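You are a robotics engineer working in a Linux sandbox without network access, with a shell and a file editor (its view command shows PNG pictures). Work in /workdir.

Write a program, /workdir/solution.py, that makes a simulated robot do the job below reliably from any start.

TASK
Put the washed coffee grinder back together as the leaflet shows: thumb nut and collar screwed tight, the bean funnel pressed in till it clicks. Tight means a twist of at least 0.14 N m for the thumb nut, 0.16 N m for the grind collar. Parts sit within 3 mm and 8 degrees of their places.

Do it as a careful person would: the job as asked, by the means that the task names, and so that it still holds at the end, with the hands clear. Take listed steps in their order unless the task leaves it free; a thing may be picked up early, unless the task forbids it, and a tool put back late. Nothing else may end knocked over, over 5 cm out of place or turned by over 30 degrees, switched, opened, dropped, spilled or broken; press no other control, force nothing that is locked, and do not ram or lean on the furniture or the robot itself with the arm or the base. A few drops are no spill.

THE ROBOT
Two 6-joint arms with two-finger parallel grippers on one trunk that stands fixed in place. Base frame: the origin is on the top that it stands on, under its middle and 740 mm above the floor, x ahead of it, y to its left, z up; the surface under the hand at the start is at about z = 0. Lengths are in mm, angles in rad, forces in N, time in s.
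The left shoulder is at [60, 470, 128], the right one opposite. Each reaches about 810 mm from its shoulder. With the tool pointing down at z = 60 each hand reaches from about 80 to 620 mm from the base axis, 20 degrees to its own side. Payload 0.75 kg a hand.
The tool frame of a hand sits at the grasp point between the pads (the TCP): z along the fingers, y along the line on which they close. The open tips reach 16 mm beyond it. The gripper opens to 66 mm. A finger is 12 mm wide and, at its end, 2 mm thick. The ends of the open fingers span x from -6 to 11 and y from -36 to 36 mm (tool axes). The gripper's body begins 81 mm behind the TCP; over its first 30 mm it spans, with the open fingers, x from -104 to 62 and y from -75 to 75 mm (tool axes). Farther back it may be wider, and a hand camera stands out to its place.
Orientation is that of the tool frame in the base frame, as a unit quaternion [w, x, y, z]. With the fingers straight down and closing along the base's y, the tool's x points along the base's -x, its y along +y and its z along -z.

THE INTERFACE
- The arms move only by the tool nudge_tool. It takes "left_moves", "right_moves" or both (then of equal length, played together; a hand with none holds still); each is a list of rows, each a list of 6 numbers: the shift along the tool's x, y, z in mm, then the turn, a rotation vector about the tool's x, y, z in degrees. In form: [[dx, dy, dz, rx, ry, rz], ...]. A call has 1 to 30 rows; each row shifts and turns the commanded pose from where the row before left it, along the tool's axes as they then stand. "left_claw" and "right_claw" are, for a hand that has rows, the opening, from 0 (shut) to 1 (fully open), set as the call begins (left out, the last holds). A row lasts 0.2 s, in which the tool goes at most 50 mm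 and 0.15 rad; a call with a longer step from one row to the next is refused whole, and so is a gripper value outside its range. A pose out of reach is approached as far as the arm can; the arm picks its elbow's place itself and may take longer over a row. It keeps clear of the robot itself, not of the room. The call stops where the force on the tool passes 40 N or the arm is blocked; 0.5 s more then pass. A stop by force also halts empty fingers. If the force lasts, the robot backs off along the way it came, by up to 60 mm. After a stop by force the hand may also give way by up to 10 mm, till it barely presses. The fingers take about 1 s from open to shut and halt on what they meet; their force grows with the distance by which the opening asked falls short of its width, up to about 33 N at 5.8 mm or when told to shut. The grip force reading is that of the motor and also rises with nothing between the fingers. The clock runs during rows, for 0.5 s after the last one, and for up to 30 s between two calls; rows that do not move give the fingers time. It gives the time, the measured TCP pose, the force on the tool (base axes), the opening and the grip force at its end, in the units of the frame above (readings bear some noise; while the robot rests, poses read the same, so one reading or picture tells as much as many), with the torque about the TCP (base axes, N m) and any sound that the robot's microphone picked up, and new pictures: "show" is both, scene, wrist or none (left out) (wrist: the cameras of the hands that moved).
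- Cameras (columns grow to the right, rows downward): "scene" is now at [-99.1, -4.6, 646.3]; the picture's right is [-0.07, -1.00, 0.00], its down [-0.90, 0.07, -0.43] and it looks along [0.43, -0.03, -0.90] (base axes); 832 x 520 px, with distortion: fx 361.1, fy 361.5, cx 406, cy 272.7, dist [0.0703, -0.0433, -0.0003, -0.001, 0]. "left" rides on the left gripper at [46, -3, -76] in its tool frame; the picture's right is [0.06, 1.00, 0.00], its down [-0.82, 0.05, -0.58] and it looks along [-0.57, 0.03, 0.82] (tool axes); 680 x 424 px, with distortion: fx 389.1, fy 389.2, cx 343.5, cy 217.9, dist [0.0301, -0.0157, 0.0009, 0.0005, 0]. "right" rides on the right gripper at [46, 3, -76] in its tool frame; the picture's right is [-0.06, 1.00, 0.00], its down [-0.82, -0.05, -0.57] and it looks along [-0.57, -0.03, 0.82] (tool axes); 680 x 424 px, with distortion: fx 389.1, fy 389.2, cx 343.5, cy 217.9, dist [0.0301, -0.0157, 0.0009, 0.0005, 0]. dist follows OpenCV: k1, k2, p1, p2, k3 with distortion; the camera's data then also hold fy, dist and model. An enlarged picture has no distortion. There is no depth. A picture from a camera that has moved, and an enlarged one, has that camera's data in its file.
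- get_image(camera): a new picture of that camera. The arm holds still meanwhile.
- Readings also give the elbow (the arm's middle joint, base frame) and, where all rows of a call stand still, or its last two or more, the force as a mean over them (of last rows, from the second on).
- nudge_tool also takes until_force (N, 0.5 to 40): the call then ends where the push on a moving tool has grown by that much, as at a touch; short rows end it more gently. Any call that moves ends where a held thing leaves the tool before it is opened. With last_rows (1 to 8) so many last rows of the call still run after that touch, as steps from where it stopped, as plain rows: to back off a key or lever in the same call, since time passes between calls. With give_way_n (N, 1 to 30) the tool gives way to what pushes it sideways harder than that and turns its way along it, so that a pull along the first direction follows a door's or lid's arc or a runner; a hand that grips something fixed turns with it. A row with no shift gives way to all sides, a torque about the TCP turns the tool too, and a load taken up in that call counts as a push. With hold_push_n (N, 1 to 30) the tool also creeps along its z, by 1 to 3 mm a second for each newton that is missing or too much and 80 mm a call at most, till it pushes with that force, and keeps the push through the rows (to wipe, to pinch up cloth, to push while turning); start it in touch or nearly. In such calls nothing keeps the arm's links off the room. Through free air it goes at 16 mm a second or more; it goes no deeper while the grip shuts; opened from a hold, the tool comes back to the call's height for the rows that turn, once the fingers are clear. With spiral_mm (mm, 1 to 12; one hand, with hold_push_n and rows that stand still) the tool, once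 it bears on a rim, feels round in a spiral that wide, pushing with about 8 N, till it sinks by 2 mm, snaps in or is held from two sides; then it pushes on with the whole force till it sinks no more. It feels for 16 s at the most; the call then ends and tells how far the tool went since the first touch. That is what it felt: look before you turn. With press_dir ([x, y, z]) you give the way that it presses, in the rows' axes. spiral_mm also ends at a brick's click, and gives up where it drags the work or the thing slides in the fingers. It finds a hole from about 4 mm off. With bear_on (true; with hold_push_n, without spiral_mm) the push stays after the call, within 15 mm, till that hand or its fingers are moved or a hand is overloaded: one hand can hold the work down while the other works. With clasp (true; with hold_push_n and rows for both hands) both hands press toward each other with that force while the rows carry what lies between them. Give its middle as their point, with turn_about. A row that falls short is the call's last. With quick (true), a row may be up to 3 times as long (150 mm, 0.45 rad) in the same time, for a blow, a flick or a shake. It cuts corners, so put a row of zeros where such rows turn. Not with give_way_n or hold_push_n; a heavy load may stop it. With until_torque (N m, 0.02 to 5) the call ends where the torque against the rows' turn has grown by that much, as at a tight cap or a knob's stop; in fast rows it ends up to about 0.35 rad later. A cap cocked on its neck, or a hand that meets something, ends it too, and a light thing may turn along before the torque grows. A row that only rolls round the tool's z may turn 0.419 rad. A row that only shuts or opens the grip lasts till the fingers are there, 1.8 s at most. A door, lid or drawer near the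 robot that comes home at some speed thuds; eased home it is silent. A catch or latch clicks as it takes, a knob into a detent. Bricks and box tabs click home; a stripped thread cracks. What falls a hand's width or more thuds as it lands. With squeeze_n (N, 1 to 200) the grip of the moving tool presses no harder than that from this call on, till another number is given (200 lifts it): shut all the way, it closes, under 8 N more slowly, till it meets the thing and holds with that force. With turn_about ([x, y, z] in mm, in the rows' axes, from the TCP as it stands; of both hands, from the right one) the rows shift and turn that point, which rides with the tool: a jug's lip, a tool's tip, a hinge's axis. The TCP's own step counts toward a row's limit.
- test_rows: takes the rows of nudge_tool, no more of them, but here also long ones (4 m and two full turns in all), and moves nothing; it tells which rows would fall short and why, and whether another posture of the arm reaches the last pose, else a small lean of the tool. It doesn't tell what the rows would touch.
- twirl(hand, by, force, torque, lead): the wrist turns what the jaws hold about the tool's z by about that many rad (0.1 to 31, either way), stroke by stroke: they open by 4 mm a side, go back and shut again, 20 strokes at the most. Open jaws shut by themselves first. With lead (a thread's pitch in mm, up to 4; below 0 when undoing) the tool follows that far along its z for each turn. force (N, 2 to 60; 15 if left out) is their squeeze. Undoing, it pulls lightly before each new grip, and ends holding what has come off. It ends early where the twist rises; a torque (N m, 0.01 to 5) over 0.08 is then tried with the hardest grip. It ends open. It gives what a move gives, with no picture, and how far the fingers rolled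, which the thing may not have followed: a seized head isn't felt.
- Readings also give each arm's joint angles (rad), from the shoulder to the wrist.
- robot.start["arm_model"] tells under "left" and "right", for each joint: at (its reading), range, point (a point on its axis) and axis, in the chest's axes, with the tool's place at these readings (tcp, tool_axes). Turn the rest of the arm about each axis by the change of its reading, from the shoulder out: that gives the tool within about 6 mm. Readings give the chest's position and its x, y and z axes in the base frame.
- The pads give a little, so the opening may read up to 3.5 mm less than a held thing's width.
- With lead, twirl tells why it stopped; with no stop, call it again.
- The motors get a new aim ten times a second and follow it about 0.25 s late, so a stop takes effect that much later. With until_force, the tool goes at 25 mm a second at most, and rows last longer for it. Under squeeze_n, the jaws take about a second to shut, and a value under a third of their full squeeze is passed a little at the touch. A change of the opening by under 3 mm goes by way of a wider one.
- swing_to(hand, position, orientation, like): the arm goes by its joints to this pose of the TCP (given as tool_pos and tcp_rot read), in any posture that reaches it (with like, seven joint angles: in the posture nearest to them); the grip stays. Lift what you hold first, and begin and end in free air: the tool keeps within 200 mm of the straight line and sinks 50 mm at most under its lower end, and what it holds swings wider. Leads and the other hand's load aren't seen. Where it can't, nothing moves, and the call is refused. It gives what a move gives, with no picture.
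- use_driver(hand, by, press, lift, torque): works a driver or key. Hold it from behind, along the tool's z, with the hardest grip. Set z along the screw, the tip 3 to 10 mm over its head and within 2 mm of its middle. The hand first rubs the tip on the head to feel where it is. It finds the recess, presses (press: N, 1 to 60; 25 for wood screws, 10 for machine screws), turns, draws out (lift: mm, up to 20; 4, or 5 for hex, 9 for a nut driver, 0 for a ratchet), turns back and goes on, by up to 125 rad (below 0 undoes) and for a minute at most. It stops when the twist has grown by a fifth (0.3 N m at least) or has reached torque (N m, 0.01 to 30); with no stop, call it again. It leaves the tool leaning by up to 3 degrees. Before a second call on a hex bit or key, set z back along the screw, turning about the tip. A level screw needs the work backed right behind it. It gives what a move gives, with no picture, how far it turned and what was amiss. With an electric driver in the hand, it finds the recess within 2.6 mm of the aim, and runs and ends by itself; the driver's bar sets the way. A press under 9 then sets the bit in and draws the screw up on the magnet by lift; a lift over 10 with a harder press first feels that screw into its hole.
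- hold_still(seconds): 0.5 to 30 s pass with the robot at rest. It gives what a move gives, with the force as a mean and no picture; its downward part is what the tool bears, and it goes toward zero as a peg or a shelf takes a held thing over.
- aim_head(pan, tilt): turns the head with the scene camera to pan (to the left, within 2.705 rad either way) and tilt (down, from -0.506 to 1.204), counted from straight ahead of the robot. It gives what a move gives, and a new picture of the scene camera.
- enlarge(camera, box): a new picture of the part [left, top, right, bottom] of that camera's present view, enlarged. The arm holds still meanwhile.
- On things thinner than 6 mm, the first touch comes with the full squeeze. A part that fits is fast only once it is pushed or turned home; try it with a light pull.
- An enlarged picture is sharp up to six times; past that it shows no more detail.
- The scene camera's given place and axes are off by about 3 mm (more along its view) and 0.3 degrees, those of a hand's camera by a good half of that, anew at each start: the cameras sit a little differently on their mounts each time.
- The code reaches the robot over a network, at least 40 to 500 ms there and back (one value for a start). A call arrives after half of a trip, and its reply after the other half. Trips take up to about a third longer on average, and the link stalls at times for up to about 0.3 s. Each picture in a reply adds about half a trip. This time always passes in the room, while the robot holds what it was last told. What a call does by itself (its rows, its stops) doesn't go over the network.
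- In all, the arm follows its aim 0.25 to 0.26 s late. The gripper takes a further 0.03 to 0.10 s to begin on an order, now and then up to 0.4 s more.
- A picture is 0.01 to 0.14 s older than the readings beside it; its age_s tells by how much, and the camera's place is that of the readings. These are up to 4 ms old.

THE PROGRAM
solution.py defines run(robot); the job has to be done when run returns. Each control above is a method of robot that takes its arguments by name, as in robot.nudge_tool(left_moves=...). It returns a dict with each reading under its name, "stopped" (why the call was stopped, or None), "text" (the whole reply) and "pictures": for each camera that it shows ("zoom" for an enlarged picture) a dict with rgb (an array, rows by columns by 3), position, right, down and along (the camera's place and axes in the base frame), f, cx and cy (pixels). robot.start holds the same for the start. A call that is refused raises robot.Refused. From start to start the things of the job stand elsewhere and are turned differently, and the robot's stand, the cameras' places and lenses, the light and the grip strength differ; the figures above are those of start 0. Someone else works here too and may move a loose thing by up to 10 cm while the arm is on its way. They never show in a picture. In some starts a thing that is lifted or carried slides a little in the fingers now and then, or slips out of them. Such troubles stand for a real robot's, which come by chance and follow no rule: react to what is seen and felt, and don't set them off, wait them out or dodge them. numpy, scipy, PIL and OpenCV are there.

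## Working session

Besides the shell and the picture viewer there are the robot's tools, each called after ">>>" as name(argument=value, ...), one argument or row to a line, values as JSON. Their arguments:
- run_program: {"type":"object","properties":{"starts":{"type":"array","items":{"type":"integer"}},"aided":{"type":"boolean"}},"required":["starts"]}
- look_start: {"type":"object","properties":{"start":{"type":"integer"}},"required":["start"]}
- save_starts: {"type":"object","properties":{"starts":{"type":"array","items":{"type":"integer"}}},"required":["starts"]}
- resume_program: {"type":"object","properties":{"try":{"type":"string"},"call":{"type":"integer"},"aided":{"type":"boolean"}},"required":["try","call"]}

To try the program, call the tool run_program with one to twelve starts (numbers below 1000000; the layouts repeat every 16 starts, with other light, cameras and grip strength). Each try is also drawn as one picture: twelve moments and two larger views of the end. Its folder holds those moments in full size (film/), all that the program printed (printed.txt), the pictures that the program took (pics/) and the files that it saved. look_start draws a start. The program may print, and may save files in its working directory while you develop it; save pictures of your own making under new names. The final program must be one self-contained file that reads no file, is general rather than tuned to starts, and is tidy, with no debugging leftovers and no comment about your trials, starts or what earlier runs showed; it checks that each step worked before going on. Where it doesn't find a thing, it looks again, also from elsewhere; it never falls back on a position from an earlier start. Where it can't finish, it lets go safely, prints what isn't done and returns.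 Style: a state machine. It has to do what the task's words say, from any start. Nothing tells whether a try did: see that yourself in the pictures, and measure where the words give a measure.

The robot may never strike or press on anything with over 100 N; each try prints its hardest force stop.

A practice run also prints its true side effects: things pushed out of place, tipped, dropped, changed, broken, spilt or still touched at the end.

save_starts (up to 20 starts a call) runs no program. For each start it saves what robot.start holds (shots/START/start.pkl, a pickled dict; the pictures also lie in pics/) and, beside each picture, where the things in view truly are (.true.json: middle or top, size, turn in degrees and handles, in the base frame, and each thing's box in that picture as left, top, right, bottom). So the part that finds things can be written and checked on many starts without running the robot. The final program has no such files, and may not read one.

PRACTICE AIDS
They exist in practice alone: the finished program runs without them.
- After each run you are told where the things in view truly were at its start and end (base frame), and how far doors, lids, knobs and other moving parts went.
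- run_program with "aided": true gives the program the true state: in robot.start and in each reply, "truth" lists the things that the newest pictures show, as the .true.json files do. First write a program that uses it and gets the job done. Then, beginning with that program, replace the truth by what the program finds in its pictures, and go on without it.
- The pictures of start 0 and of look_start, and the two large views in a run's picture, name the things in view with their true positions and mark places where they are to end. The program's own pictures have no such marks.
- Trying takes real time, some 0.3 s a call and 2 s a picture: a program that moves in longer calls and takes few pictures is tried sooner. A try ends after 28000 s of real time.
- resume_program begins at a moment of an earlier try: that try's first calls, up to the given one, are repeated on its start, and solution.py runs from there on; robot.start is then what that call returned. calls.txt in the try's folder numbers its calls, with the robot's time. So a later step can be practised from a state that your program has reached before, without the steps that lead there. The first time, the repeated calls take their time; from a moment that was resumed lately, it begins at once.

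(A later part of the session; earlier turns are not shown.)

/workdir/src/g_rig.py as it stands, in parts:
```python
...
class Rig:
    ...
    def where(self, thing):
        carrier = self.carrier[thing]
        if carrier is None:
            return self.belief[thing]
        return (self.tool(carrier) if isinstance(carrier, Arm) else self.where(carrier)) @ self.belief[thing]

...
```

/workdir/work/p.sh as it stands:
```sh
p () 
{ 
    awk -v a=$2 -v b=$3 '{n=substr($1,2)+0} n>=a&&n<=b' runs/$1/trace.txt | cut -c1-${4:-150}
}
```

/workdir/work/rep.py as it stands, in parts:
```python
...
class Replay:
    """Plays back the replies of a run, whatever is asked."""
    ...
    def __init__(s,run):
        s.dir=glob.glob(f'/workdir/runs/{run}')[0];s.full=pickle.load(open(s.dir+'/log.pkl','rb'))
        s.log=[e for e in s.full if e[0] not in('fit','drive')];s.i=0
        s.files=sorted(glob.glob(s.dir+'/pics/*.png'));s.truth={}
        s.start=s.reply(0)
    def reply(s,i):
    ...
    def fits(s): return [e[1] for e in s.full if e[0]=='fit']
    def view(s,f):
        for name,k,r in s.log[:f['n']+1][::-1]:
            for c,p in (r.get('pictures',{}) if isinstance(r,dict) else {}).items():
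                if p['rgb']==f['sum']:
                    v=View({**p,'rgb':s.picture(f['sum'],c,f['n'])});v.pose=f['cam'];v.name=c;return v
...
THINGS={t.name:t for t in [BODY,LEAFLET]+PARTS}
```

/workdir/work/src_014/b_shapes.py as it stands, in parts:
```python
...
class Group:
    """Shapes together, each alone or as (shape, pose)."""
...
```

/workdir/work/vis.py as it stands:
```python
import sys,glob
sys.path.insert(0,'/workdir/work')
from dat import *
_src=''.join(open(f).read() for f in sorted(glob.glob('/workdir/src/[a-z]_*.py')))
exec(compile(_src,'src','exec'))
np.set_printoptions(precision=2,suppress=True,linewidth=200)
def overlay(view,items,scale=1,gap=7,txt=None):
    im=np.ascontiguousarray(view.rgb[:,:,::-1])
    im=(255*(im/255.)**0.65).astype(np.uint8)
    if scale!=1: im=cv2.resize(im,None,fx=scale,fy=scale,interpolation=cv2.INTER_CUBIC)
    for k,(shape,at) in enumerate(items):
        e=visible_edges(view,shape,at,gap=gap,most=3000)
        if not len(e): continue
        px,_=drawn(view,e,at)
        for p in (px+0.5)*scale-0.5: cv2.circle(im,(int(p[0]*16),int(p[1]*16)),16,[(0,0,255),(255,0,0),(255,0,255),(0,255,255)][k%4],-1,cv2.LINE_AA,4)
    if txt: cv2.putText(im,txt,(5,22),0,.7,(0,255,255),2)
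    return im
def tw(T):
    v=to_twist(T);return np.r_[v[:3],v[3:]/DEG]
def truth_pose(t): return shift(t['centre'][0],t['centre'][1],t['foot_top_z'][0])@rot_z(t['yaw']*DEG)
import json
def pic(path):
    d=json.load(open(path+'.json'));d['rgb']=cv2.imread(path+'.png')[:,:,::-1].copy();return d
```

View /workdir/runs/017_start33/film.png

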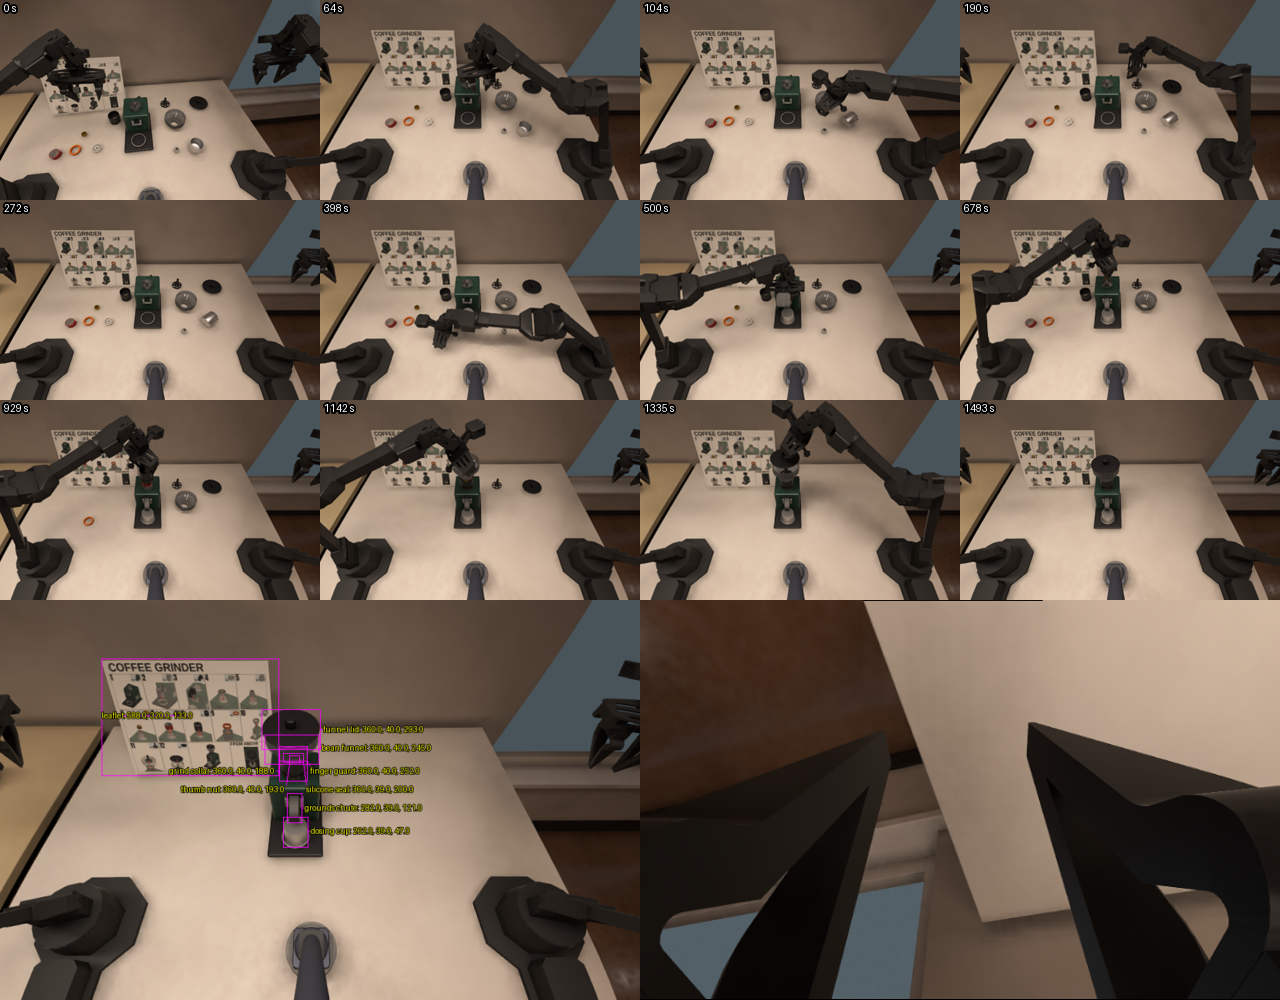

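```bash
cd /workdir; source work/p.sh; grep -v "fit \|gap \|push" runs/017_start33/trace.txt | cut -c1-170 | head -150
```

```text
#0 104s -- choose
#0 104s -- survey
#8 110s    missing ['dosing cup', 'grounds chute'] True
#8 110s -- calibrate
#14 149s -- calibrate
#20 165s -- calibrate
#20 165s -- seek
#23 172s -- seek
#25 191s -- seek
#29 210s -- seek
#31 214s -- seek
#33 219s -- seek
#36 226s -- seek
#38 232s -- seek
#41 241s -- seek
#44 250s -- seek
#46 254s -- seek
#48 260s -- seek
#50 267s -- seek
#50 267s TROUBLE seek the dosing cup is not to be found
#50 267s    TRUTH dosing cup [  -9.8 -310. ] [-2.0, 60.0] yaw -145.0 tilt 90 | body [325.0, 40.0, 99.0] -90.0 0
#50 267s -- recover
#50 267s -- choose
#50 267s -- survey
#58 272s    missing [] True
#58 272s -- calibrate
#58 272s -- seek
#58 272s -- choose
#58 272s ===== dosing cup right at [ 269.1 -297.1   29. ] tilt 90 lean 40 skew [0. 0. 0.] rest None
#58 272s -- approach
#60 300s -- hover
#62 305s -- take
#67 313s -- carry
#70 325s -- align
#71 326s    sighted [-2.7 -0.5 39.5] doubt 0.47
#71 326s    TRUTH dosing cup [-2.8 -2. ] [40.0, 103.0] yaw 150.0 tilt 179 | body [325.0, 40.0, 99.0] -90.0 0
#74 331s    sighted [ 0.1  0.1 33.2] doubt 0.38
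#74 331s    TRUTH dosing cup [-0.8 -1. ] [34.0, 96.0] yaw 150.0 tilt 180 | body [325.0, 40.0, 99.0] -90.0 0
#82 342s    aligned [-1.1  0.4 31.2]
#82 342s -- insert
#85 348s -- let_go
#88 354s -- check
#89 355s    seated dosing cup [ 0.3 -0.4 -2.5] tilt 1.8
#89 355s    TRUTH dosing cup [ 0.2 -1. ] [16.0, 78.0] yaw 150.0 tilt 180 | body [325.0, 40.0, 99.0] -90.0 0
#89 355s -- tick_off
#89 355s -- choose
#89 355s ===== grounds chute right at [526.2  20.8  -0. ] tilt 0 lean 24 skew [-18.   0.  10.] rest [150. 160.]
#89 355s -- approach
#92 365s -- hover
#94 370s -- take
#99 378s -- set_down
#107 402s -- choose
#108 409s ===== grounds chute left at [150.1 161.7  -0. ] tilt 0 lean 0 skew [0. 0. 0.] rest None
#108 409s -- approach
#111 416s -- hover
#113 418s -- take
#118 426s -- carry
#120 433s -- align
#122 434s    sighted [ -9.8   1.9 165.8] doubt 0.99
#122 434s    TRUTH grounds chute [-9.  1.] [165.0, 210.0] yaw -90.0 tilt 1 | body [325.0, 40.0, 99.0] -90.0 0
#126 441s    sighted [ -8.6  -0.4 139.7] doubt 0.64
#126 441s    TRUTH grounds chute [-9. -1.] [139.0, 183.0] yaw -90.0 tilt 0 | body [325.0, 40.0, 99.0] -90.0 0
#128 446s    aligned [  0.2   0.2 134.3]
#128 446s -- insert
#136 473s -- blocked
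#138 477s -- carry
#140 481s -- align
#142 482s    sighted [ -9.    0.4 165. ] doubt 0.73
#142 482s    TRUTH grounds chute [-9. -1.] [164.0, 208.0] yaw -90.0 tilt 0 | body [325.0, 40.0, 99.0] -90.0 0
#144 486s    sighted [ -9.4  -0.3 137.8] doubt 0.58
#144 486s    TRUTH grounds chute [-9. -1.] [137.0, 181.0] yaw -90.0 tilt 0 | body [325.0, 40.0, 99.0] -90.0 0
#146 490s    aligned [ -0.1   0.1 134.7]
#146 490s -- insert
#153 508s -- let_go
#156 513s -- check
#157 514s    seated grounds chute [ 0.2 -0.1 -0.4] tilt 2.5
#157 514s    TRUTH grounds chute [ 0. -1.] [98.0, 144.0] yaw -90.0 tilt 3 | body [325.0, 40.0, 99.0] -90.0 0
#157 514s -- tick_off
#157 514s -- choose
#157 514s ===== sweeper wheel left at [250.1 240.9   0. ] tilt 0 lean 8 skew [0. 0. 0.] rest None
#157 514s -- approach
#160 523s ===== sweeper wheel left at [250.3 241.3   0. ] tilt 0 lean 8 skew [0. 0. 0.] rest None
#160 523s -- hover
#162 527s -- take
#168 537s -- carry
#171 547s -- align
#172 548s    sighted [  0.2   2.6 215.9] doubt 0.47
#172 548s    TRUTH sweeper wheel [0.9 2. ] [215.0, 225.0] yaw -2.0 tilt 1 | body [325.0, 40.0, 99.0] -90.0 0
#175 553s    sighted [ -0.2  -1.6 206.5] doubt 0.38
#175 553s    TRUTH sweeper wheel [-0.1 -2. ] [206.0, 215.0] yaw 0.0 tilt 0 | body [325.0, 40.0, 99.0] -90.0 0
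#177 556s    aligned [  0.   -0.4 203. ]
#177 556s -- insert
#182 568s    !! {'stopped': 'stopped in row 21 (left hand): the held thing left the tool; the commanded pose is now the measured one'}
#182 568s TROUBLE insert a part slipped out of the fingers
#182 568s    TRUTH sweeper wheel [-0.1  0. ] [155.0, 164.0] yaw 3.0 tilt 0 | body [325.0, 40.0, 99.0] -90.0 0
#182 568s -- recover
#184 572s -- choose
#184 572s -- survey
#192 578s    missing [] True
#192 578s -- calibrate
#192 578s -- seek
#192 578s -- choose
#192 578s -- inspect
#195 591s    seated sweeper wheel [0.1 0.1 0. ] tilt 0.3
#195 591s    TRUTH sweeper wheel [-0.1  0. ] [155.0, 164.0] yaw 3.0 tilt 0 | body [325.0, 40.0, 99.0] -90.0 0
#195 591s -- tick_off
#195 591s -- choose
#195 591s ===== cone burr left at [ 194.9 -143.6   -0. ] tilt 0 lean 16 skew [0. 0. 0.] rest None
#195 591s -- approach
#198 598s ===== cone burr left at [ 194.5 -143.4    0.1] tilt 0 lean 16 skew [0. 0. 0.] rest None
#198 598s -- hover
#200 601s -- take
#209 616s -- carry
#211 623s -- align
#212 624s    sighted [ -0.3  -0.2 219.8] doubt 0.47
#212 624s    TRUTH cone burr [-0.1 -1. ] [219.0, 242.0] yaw 90.0 tilt 1 | body [325.0, 40.0, 99.0] -90.0 0
#214 627s    sighted [  0.9   0.2 208.5] doubt 0.43
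#214 627s    TRUTH cone burr [0.9 0. ] [208.0, 230.0] yaw 90.0 tilt 1 | body [325.0, 40.0, 99.0] -90.0 0
#222 639s    aligned [  0.7  -0.3 201.4]
#222 639s -- insert
#226 647s -- let_go
#229 652s -- check
#230 653s    seated cone burr [-0.   0.2 -0.2] tilt 0.1
#230 653s    TRUTH cone burr [-0.1  0. ] [164.0, 186.0] yaw 88.0 tilt 0 | body [325.0, 40.0, 99.0] -90.0 0
#230 653s -- tick_off
#230 653s -- choose
#230 653s ===== thumb nut left at [337.5 321.   -0. ] tilt 0 lean 8 skew [0. 0. 0.] rest None
#230 653s -- approach
#233 661s -- hover
#235 663s -- take
#240 671s -- carry
#242 678s -- align
#243 679s    sighted [ -1.5  -2.6 215.7] doubt 0.49
#243 679s    TRUTH thumb nut [-1.1 -3. ] [215.0, 230.0] yaw 53.0 tilt 0 | body [325.0, 40.0, 99.0] -90.0 0
#246 684s    sighted [  1.3  -0.3 206.6] doubt 0.43
#246 684s    TRUTH thumb nut [0.9 0. ] [207.0, 221.0] yaw 54.0 tilt 0 | body [325.0, 40.0, 99.0] -90.0 0
#248 687s    aligned [  0.3  -0.4 202.6]
#248 687s -- insert
#250 690s -- let_go
#253 695s -- reach_thread
#257 705s    seated thumb nut [-0.1  0.1  6.2] tilt 0.2
#257 705s    TRUTH thumb nut [-0.1  0. ] [192.0, 206.0] yaw 53.0 tilt 0 | body [325.0, 40.0, 99.0] -90.0 0
#257 705s -- regrip
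#261 711s -- screw
#262 715s -- wind_back
#264 720s -- regrip
#267 725s -- screw
#268 729s -- wind_back
#270 734s -- regrip
#274 740s -- screw
```

```bash
cd /workdir && source work/p.sh; p 017_start33 58 72 120; p 017_start33 128 137 130; p 017_start33 177 182 130; grep -n "funnel lid" runs/017_start33/trace.txt | grep "=====" ; ls runs/017_start33/pics | sed -n 1,200p | grep png | tr '\n' ' ' | cut -c1-1500
```

```text
#58 272s    fit grinder body  0.78 n598 s0 [ 0.1  0.  -0.   0.   0.   0. ]
#58 272s    fit grinder body wide 0.78 n598 s0 [ 0.1  0.1 -0.   0.   0.   0.1]
#58 272s    fit grounds chute  0.59 n12 s0 [ 0. -0.  0.  0. -0. -0.]
#58 272s    fit sweeper wheel  0.84 n111 s0 [-0.  -0.   0.   0.  -0.  -0.1]
#58 272s    fit cone burr  0.73 n39 s0 [-0.  -0.  -0.   0.   0.   0.1]
#58 272s    fit thumb nut  0.90 n37 s0 [ 0. -0. -0. -0.  0.  0.]
#58 272s    fit ring burr  0.63 n75 s0 [ 0.   0.  -0.  -0.   0.  -0.1]
#58 272s    fit grind collar  0.75 n108 s0 [-0. -0.  0.  0. -0. -0.]
#58 272s    fit silicone seal  0.96 n74 s0 [-0.  0.  0.  0. -0. -0.]
#58 272s    fit bean funnel  0.55 n378 s0 [ 0.  -0.  -0.1  0.   0.  -0. ]
#58 272s    fit finger guard  0.62 n116 s0 [-0.  0. -0.  0.  0. -0.]
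#58 272s    fit funnel lid  0.68 n101 s0 [ 0.1 -0.1 -0.1  0.   0.  -0. ]
#58 272s    fit dosing cup  0.29 n109 s0 [-0.3 -0.4 -2.8  1.2  0.9  0. ]
#58 272s    fit dosing cup  0.61 n104 s0 [-0.  -0.1 -0.2 -0.2  0.   0. ]
#58 272s    missing [] True
#58 272s -- calibrate
#58 272s -- seek
#58 272s -- choose
#58 272s ===== dosing cup right at [ 269.1 -297.1   29. ] tilt 90 lean 40 skew [0. 0. 0.] rest None
#58 272s -- approach
#60 300s    fit dosing cup  0.53 n141 s1 [-0.3 -3.7 -0.2  0.4 -0.  -0.5]
#60 300s    fit dosing cup wide 0.53 n141 s0 [-0.1 -3.7 -0.2  0.6 -0.  -0.1]
#60 300s    fit cone burr  0.57 n38 s1 [-1.  -0.   0.5  0.1  0.   0.2]
#60 300s    fit bean funnel  0.63 n157 s3 [-0.8  1.1  2.   0.3 -0.4  0.5]
#60 300s -- hover
#62 305s    fit dosing cup  0.51 n202 s3 [-0.2  0.5  2.9 -0.1 -0.3 -0.4]
#62 305s    fit dosing cup wide 0.54 n205 s1 [-0.7  0.9  3.5  0.8  0.4  0. ]
#62 305s -- take
#65 310s    gap 0 -> 56.8 33.0
#67 313s    fit dosing cup  0.48 n286 s0 [-0.   0.5  0.4  0.5  0.3  0.3]
#67 313s    fit dosing cup wide 0.53 n273 s3 [ 5.6 -0.9 -0.9  0.1 -0.6  0.1]
#67 313s -- carry
#68 313s    fit grinder body  0.79 n700 s0 [ 0.1  0.  -0.1  0.   0.   0. ]
#68 313s    fit grinder body wide 0.79 n700 s0 [ 0.1  0.  -0.1  0.   0.   0. ]
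#70 325s -- align
#71 326s    fit dosing cup  0.50 n272 s1 [ 0.2 -0.1  0.3 -0.1 -0.1 -0. ]
#71 326s    fit dosing cup wide 0.58 n279 s1 [-2.3  1.   1.1  0.4 -0.2  0. ]
#71 326s    fit grinder body  0.83 n358 s2 [-0.5 -1.2  2.3  0.1 -0.1  0.2]
#71 326s    sighted [-2.7 -0.5 39.5] doubt 0.47
#71 326s    TRUTH dosing cup [-2.8 -2. ] [40.0, 103.0] yaw 150.0 tilt 179 | body [325.0, 40.0, 99.0] -90.0 0
#128 446s    aligned [  0.2   0.2 134.3]
#128 446s -- insert
#129 447s    push 2 [  0.3   0.  127.1] F [0.8, -2.6, 3.9] M [0.15, 0.12, 0.01] gap 22.7
#130 449s    push 2 [  0.2  -0.3 121.2] F [0.7, -0.3, 5.7] M [0.19, 0.09, 0.02] gap 22.7
#131 451s    push 2 [ -0.2  -0.2 114.3] F [-2.3, 3.0, 3.3] M [0.0, 0.0, 0.04] gap 22.7
#132 452s    push 2 [  0.   -0.2 107.1] F [0.4, -2.2, 4.4] M [0.17, 0.15, -0.02] gap 22.7
#133 454s    push 2 [  0.1  -0.5 105.1] F [1.5, -3.3, 15.2] M [0.44, -0.12, 0.06] gap 22.7
#134 460s    push 13 [  0.7  -0.6 104.9] F [2.0, -8.5, 6.7] M [0.47, -0.15, 0.05] gap 22.7
#135 466s    push 13 [  0.5  -0.5 104.7] F [2.7, -8.5, 7.3] M [0.39, 0.06, 0.11] gap 22.7
#136 473s    push 13 [  0.5  -0.5 104.7] F [3.6, -7.7, 8.0] M [0.41, -0.06, 0.08] gap 22.7
#136 473s -- blocked
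#177 556s    aligned [  0.   -0.4 203. ]
#177 556s -- insert
#178 558s    push 2 [  0.3  -0.9 196.3] F [11.0, -15.2, 6.8] M [0.14, 0.17, -0.01] gap 40.6
#179 560s    push 2 [ -0.2  -0.9 189.1] F [8.2, -10.7, 2.8] M [0.03, -0.07, 0.05] gap 40.6
#180 562s    push 2 [  0.4  -0.3 183.8] F [10.0, -14.3, 6.1] M [0.12, 0.17, -0.05] gap 40.6
#181 563s    push 2 [  0.3  -0.2 182.8] F [8.5, -10.9, 8.5] M [0.25, 0.1, -0.02] gap 40.6
#182 568s    !! {'stopped': 'stopped in row 21 (left hand): the held thing left the tool; the commanded pose is now the measured o
#182 568s TROUBLE insert a part slipped out of the fingers
#182 568s    TRUTH sweeper wheel [-0.1  0. ] [155.0, 164.0] yaw 3.0 tilt 0 | body [325.0, 40.0, 99.0] -90.0 0
#182 568s -- recover
789:#545 1267s ===== funnel lid right at [ 487.4 -346.9   -0. ] tilt 0 lean 40 skew [0. 0. 0.] rest None
952:#631 1422s ===== funnel lid left at [191.3 201.8   0. ] tilt 0 lean 24 skew [0. 0. 0.] rest None
048_scene.png 049_left.png 050_right.png 052_scene.png 053_zoom.png 054_zoom.png 055_zoom.png 056_zoom.png 057_zoom.png 058_zoom.png 062_left.png 066_left.png 070_right.png 073_right.png 077_right.png 080_right.png 085_left.png 087_left.png 090_left.png 093_right.png 096_right.png 099_left.png 103_right.png 105_right.png 107_right.png 110_right.png 112_scene.png 113_zoom.png 114_zoom.png 115_zoom.png 116_zoom.png 117_zoom.png 118_zoom.png 121_right.png 123_right.png 128_right.png 129_zoom.png 133_right.png 136_right.png 152_right.png 156_right.png 158_right.png 163_right.png 167_right.png 173_right.png 177_left.png 179_left.png 185_left.png 186_zoom.png 188_left.png 189_zoom.png 192_left.png 193_zoom.png 207_left.png 208_zoom.png 210_left.png 211_zoom.png 213_left.png 227_left.png 230_left.png 232_left.png 239_left.png 240_zoom.png 243_left.png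 246_left.png 258_scene.png 259_zoom.png 260_zoom.png 261_zoom.png 262_zoom.png 263_zoom.png 264_zoom.png 267_left.png 270_left.png 272_left.png 282_left.png 283_zoom.png 285_left.png 287_left.png 304_left.png 307_left.png 309_left.png 314_left.png 315_zoom.png 318_left.png 321_left.png 331_left.png 412_zoom.png 413_left.png 416_left.png 418_left.png 424_left.png 425_zoom.png 429_left.png 432_left.png 440_left.png 443_left.png 445_left.png 450_left.png 451_zoom.png 
```

```bash
cd /workdir && source work/p.sh; awk '/===== funnel lid/{f=1} f' runs/017_start33/trace.txt | grep -v "fit \|gap [0-9.]* ->" | cut -c1-140 | head -90; grep "roll" runs/017_start33/trace.txt | cut -c1-90 | awk '{print $4,$9,$11}' | tr '\n' ';'
```

```text
#545 1267s ===== funnel lid right at [ 487.4 -346.9   -0. ] tilt 0 lean 40 skew [0. 0. 0.] rest None
#545 1267s -- approach
#548 1272s -- hover
#550 1276s -- take
#555 1284s -- carry
#558 1294s -- align
#560 1294s    sighted [ -2.    4.1 304.2] doubt 1.70
#560 1294s    TRUTH funnel lid [2.9 6. ] [300.0, 332.0] yaw -94.0 tilt 1 | body [325.0, 40.0, 99.0] -90.0 0
#564 1300s    sighted [  0.2  -0.4 292.8] doubt 1.47
#564 1300s    TRUTH funnel lid [4.9 1. ] [288.0, 322.0] yaw -95.0 tilt 1 | body [325.0, 40.0, 99.0] -90.0 0
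#568 1307s    aligned [  0.4   0.2 291.5]
#568 1307s -- insert
#569 1309s    push 2 [ -1.4   0.1 288.4] F [8.6, 13.0, 8.5] M [-0.12, 0.04, 0.0] gap 20.2
#570 1312s    push 2 [ -0.9   1.1 287.4] F [-5.0, -6.9, 0.3] M [0.27, -0.33, -0.07] gap 20.2
#570 1312s -- blocked
#572 1315s -- carry
#574 1318s -- align
#576 1319s    sighted [ -1.4   0.6 305.5] doubt 1.50
#576 1319s    TRUTH funnel lid [3.9 2. ] [301.0, 334.0] yaw -95.0 tilt 1 | body [325.0, 40.0, 99.0] -90.0 0
#579 1324s    sighted [  0.1  -0.1 292.3] doubt 1.27
#579 1324s    TRUTH funnel lid [4.9 1. ] [287.0, 321.0] yaw -95.0 tilt 1 | body [325.0, 40.0, 99.0] -90.0 0
#579 1324s    aligned [  0.1  -0.1 292.3]
#579 1324s -- insert
#580 1327s    push 2 [  0.7   0.6 288.9] F [8.8, 13.9, 8.2] M [-0.12, 0.18, 0.07] gap 20.2
#581 1329s    push 2 [  0.7   0.8 288.4] F [5.6, 10.0, 6.8] M [0.16, -0.12, -0.02] gap 20.2
#581 1329s -- blocked
#583 1332s -- carry
#585 1335s -- align
#587 1336s    sighted [  0.5   0.2 305.8] doubt 1.34
#587 1336s    TRUTH funnel lid [5.9 2. ] [301.0, 335.0] yaw -95.0 tilt 1 | body [325.0, 40.0, 99.0] -90.0 0
#590 1340s    sighted [  0.3   0.5 293.2] doubt 1.20
#590 1340s    TRUTH funnel lid [4.9 2. ] [288.0, 323.0] yaw -95.0 tilt 1 | body [325.0, 40.0, 99.0] -90.0 0
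#598 1353s    aligned [ -0.7   0.5 288.7]
#598 1353s -- insert
#599 1356s    push 2 [ -0.8   1.1 287.9] F [8.1, 13.0, 9.8] M [-0.04, 0.12, 0.03] gap 20.2
#600 1361s    push 13 [ -1.1  -0.1 287.2] F [-7.2, -13.3, -5.2] M [0.26, -0.13, 0.04] gap 20.2
#600 1361s -- blocked
#602 1364s -- carry
#604 1367s -- align
#606 1368s    sighted [ -0.3   1.1 305.5] doubt 1.37
#606 1368s    TRUTH funnel lid [4.9 2. ] [300.0, 335.0] yaw -95.0 tilt 1 | body [325.0, 40.0, 99.0] -90.0 0
#609 1372s    sighted [ -0.2   0.1 292.2] doubt 1.25
#609 1372s    TRUTH funnel lid [3.9 1. ] [287.0, 322.0] yaw -95.0 tilt 1 | body [325.0, 40.0, 99.0] -90.0 0
#609 1372s    aligned [ -0.2   0.1 292.2]
#609 1372s -- insert
#610 1376s    push 2 [  0.2  -0.1 288.6] F [8.6, 14.8, 8.7] M [-0.15, 0.05, -0.07] gap 20.2
#611 1377s    push 2 [  0.1  -0.4 288.2] F [7.8, 12.6, 9.2] M [-0.07, 0.12, 0.08] gap 20.2
#612 1383s    push 13 [  0.   -0.4 287.1] F [-7.2, -11.3, -5.2] M [0.23, -0.24, -0.01] gap 20.2
#613 1388s    push 13 [ -1.7   0.2 286.2] F [-6.6, -10.6, -4.4] M [0.2, -0.3, -0.08] gap 20.2
#613 1388s -- blocked
#613 1388s TROUBLE blocked the funnel lid does not go in
#613 1388s    TRUTH funnel lid [2.9 1. ] [281.0, 317.0] yaw -95.0 tilt 2 | body [325.0, 40.0, 99.0] -90.0 0
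#613 1388s -- recover
#613 1388s -- put_back
#614 1392s -- set_down
#619 1407s    push 2 [-169.4  163.7    3. ] F [1.1, 3.2, 5.6] M [0.36, 0.23, 0.13] gap 19.9
#622 1411s -- choose
#622 1411s -- survey
#631 1422s    missing [] True
#631 1422s -- calibrate
#631 1422s -- seek
#631 1422s -- choose
#631 1422s ===== funnel lid left at [191.3 201.8   0. ] tilt 0 lean 24 skew [0. 0. 0.] rest None
#631 1422s -- approach
#634 1436s -- hover
#636 1439s -- take
#643 1449s -- carry
#646 1461s -- align
#648 1462s    sighted [  2.    2.3 299.6] doubt 1.19
#648 1462s    TRUTH funnel lid [0.9 1. ] [299.0, 333.0] yaw -107.0 tilt 1 | body [325.0, 40.0, 99.0] -90.0 0
#653 1469s    sighted [  0.9  -0.1 293.7] doubt 0.94
#653 1469s    TRUTH funnel lid [-0.1 -1. ] [294.0, 326.0] yaw -107.0 tilt 0 | body [325.0, 40.0, 99.0] -90.0 0
#659 1478s    aligned [ -0.4   0.  291. ]
#659 1478s -- insert
#660 1480s    push 2 [  0.9  -1.4 284.3] F [10.6, -14.1, 10.6] M [0.18, 0.1, -0.02] gap 20.2
#661 1481s    push 2 [  1.6  -1.3 282.3] F [9.6, -12.9, 10.2] M [0.22, 0.09, -0.01] gap 20.2
#661 1481s -- let_go
#662 1483s    push 2 [  1.7  -1.  282.4] F [1.3, -1.8, -0.5] M [0.14, 0.13, 0.02] gap 20.2
#664 1486s -- check
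#666 1488s    seated funnel lid [0.1 0.2 0.4] tilt 0.3
#666 1488s    TRUTH funnel lid [-0.1  0. ] [278.0, 309.0] yaw -106.0 tilt 0 | body [325.0, 40.0, 99.0] -90.0 0
#666 1488s -- tick_off
#666 1488s -- choose
#666 1488s -- finish
-2.65 0.00 0.03;2.84 0.87 -0.01;-2.64 0.87 0.03;2.84 1.75 -0.07;-2.65 1.75 0.03;2.84 2.62 0.01;-2.64 2.62 0.03;2.85 3.50 0.02;-2.64 3.50 0.06;2.85 4.37 -0.01;-2.64 4.37 0.04;2.85 5.24 -0.02;0.62 5.24 0.00;2.85 5.60 -0.01;2.82 5.60 0.10;2.78 5.60 0.03;2.58 5.61 0.03;2.38 5.64 0.02;2.18 5.67 0.02;1.97 5.71 0.05;1.78 5.74 0.03;1.58 5.77 -0.00;1.38 5.80 0.04;1.18 5.83 0.05;0.98 5.87 0.05;0.78 5.90 0.00;0.58 5.93 0.03;0.38 5.96 0.07;0.19 5.99 0.17;0.16 6.02 0.20;0.12 6.03 0.23;0.08 6.03 0.28;0.04 6.04 0.27;0.00 6.05 0.35;-0.03 6.05 0.27;-0.07 6.06 0.36;-0.10 6.06 0.50;-2.64 0.00 0.05;2.85 0.87 0.01;-2.63 0.87 0.05;2.85 1.75 -0.03;-2.50 1.75 0.03;2.85 2.60 -0.02;2.81 2.60 0.06;2.61 2.60 0.08;2.41 2.64 0.07;2.21 2.67 0.07;2.01 2.70 0.07;1.81 2.73 0.02;1.61 2.76 0.03;1.41 2.79 0.01;1.21 2.83 0.02;1.01 2.86 0.02;0.81 2.89 -0.01;0.61 2.92 0.02;0.42 2.95 0.16;0.38 2.98 0.13;0.35 2.99 0.20;0.31 3.00 0.24;0.28 3.00 0.26;0.23 3.01 0.29;0.20 3.01 0.30;0.16 3.02 0.32;0.12 3.03 0.29;0.08 3.03 0.32;0.06 3.04 0.45;
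```

```bash
cd /workdir && source work/p.sh; p 017_start33 545 564 120 | grep fit; cat > work/sh.py <<'E'
from rep import *
# usage: sh.py run n [n...]  -> pics/o.png with the fits at these calls
R=Replay(sys.argv[1]);ims=[]
for n in map(int,sys.argv[2:]):
    F=[f for f in R.fits() if f['n']==n]
    for sm in dict.fromkeys(f['sum'] for f in F):
        G=[f for f in F if f['sum']==sm];v=R.view(G[-1]);best={}
        for f in G:
            if f['name']!='fingers' and (f['name'] not in best or f['support']>best[f['name']]['support']): best[f['name']]=f
        im=None
        for k,f in enumerate(best.values()):
            v.pose=f['cam'];o=overlay(v,[(Group(),np.eye(4))]*k+[(THINGS[f['name']].shape,f['pose'])],gap=9)
            base=overlay(v,[]);im=o if im is None else np.where((o!=base).any(2)[...,None],o,im)
        if im is not None:
            im=cv2.resize(im,(680,424));cv2.putText(im,str(n),(5,22),0,.7,(0,255,255),2);ims.append(im)
while len(ims)%2: ims.append(0*ims[0])
cv2.imwrite('/workdir/pics/o.png',np.vstack([np.hstack(ims[i:i+2]) for i in range(0,len(ims),2)]))
E
cd work; sed -i 's/s.start=s.reply(0)/s.start=s.reply(0)/' rep.py; python sh.py 017_start33 555 559 560 563 564 647
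```

```text
#548 1272s    fit funnel lid  0.70 n129 s4 [ 1.7 -0.5 -4.5 -0.1  0.2  0.1]
#548 1272s    fit funnel lid wide 0.72 n131 s3 [ 1.8 -0.6 -4.6 -0.1  0.5  0. ]
#550 1276s    fit funnel lid  0.84 n157 s0 [-0.   0.2 -0.6  0.1 -0.  -0. ]
#550 1276s    fit funnel lid wide 0.85 n159 s1 [ 0.5  0.9 -0.5 -0.2  0.4  0.2]
#555 1284s    fit funnel lid  0.74 n137 s1 [ 0.1  0.6  0.2 -0.4  0.2  0. ]
#555 1284s    fit funnel lid wide 0.75 n137 s0 [ 0.1  0.6  0.2 -0.4  0.2 -0. ]
#556 1284s    fit grinder body  0.80 n500 s0 [-0. -0. -0. -0. -0.  0.]
#556 1284s    fit grinder body wide 0.80 n500 s0 [-0.1 -0.  -0.  -0.   0.   0. ]
#559 1294s    fit funnel lid  0.72 n137 s0 [ 0.  0. -0. -0.  0. -0.]
#559 1294s    fit funnel lid wide 0.72 n135 s0 [ 0.   0.1 -0.  -0.1  0.  -0. ]
#559 1294s    fit grinder body  0.00 n0 s0 [ 0.  0.  0.  0.  0. -0.]
#559 1294s    fit finger guard  0.00 n0 s0 [ 0.  0. -0.  0. -0.  0.]
#559 1294s    fit bean funnel  0.00 n0 s0 [-0.  0.  0.  0.  0. -0.]
#560 1294s    fit grinder body  0.75 n66 s0 [ 0.  0. -0. -0.  0.  0.]
#560 1294s    fit finger guard  0.50 n190 s0 [-0.1  0.1 -0.  -0.  -0.   0. ]
#560 1294s    fit bean funnel  0.60 n387 s0 [-0. -0.  0.  0.  0.  0.]
#560 1294s    fit funnel lid  0.46 n152 s3 [ 2.3 -2.6  0.4 -0.3 -0.4  0.3]
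#563 1300s    fit funnel lid  0.73 n137 s0 [-0.   0.  -0.  -0.1  0.1  0. ]
#563 1300s    fit funnel lid wide 0.73 n137 s0 [ 0.   0.1 -0.  -0.2  0.1 -0. ]
#563 1300s    fit grinder body  0.00 n0 s0 [ 0.  0. -0. -0. -0. -0.]
#563 1300s    fit finger guard  0.00 n0 s0 [ 0.  0.  0. -0.  0.  0.]
#563 1300s    fit bean funnel  0.00 n0 s0 [ 0.  0.  0. -0.  0. -0.]
#564 1300s    fit grinder body  0.72 n83 s0 [ 0.  0. -0. -0.  0.  0.]
#564 1300s    fit finger guard  0.49 n176 s0 [-0.  0.  0. -0. -0. -0.]
#564 1300s    fit bean funnel  0.60 n361 s0 [-0. -0.  0.  0.  0.  0.]
#564 1300s    fit funnel lid  0.52 n146 s0 [ 0.1 -0.2 -0.3  0.1 -0.1  0. ]
```

```bash
cd /workdir && wc -l src/*.py && cat build.sh && ls runs | tail -30
```

```text
    94 src/a_geom.py
   186 src/b_shapes.py
   239 src/c_fit.py
   214 src/d_models.py
    68 src/e_belief.py
   142 src/f_arm.py
   261 src/g_rig.py
   265 src/h_plan.py
   161 src/i_find.py
   579 src/j_job.py
  2209 total
#!/bin/bash
cd /workdir; cat src/[a-z]_*.py > solution.py
for f in "$@"; do cat work/$f.py >> solution.py; done
python -m py_compile solution.py
012_start17
012_start18
012_start19
012_start20
012_start21
012_start22
012_start23
012_start24
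012_start25
012_start29
012_start31
013_start32
013_start33
013_start34
013_start36
013_start45
013_start47
014_start35
014_start37
014_start38
014_start39
014_start40
014_start41
014_start42
014_start43
014_start44
014_start46
015_start44
016_start38
017_start33
```

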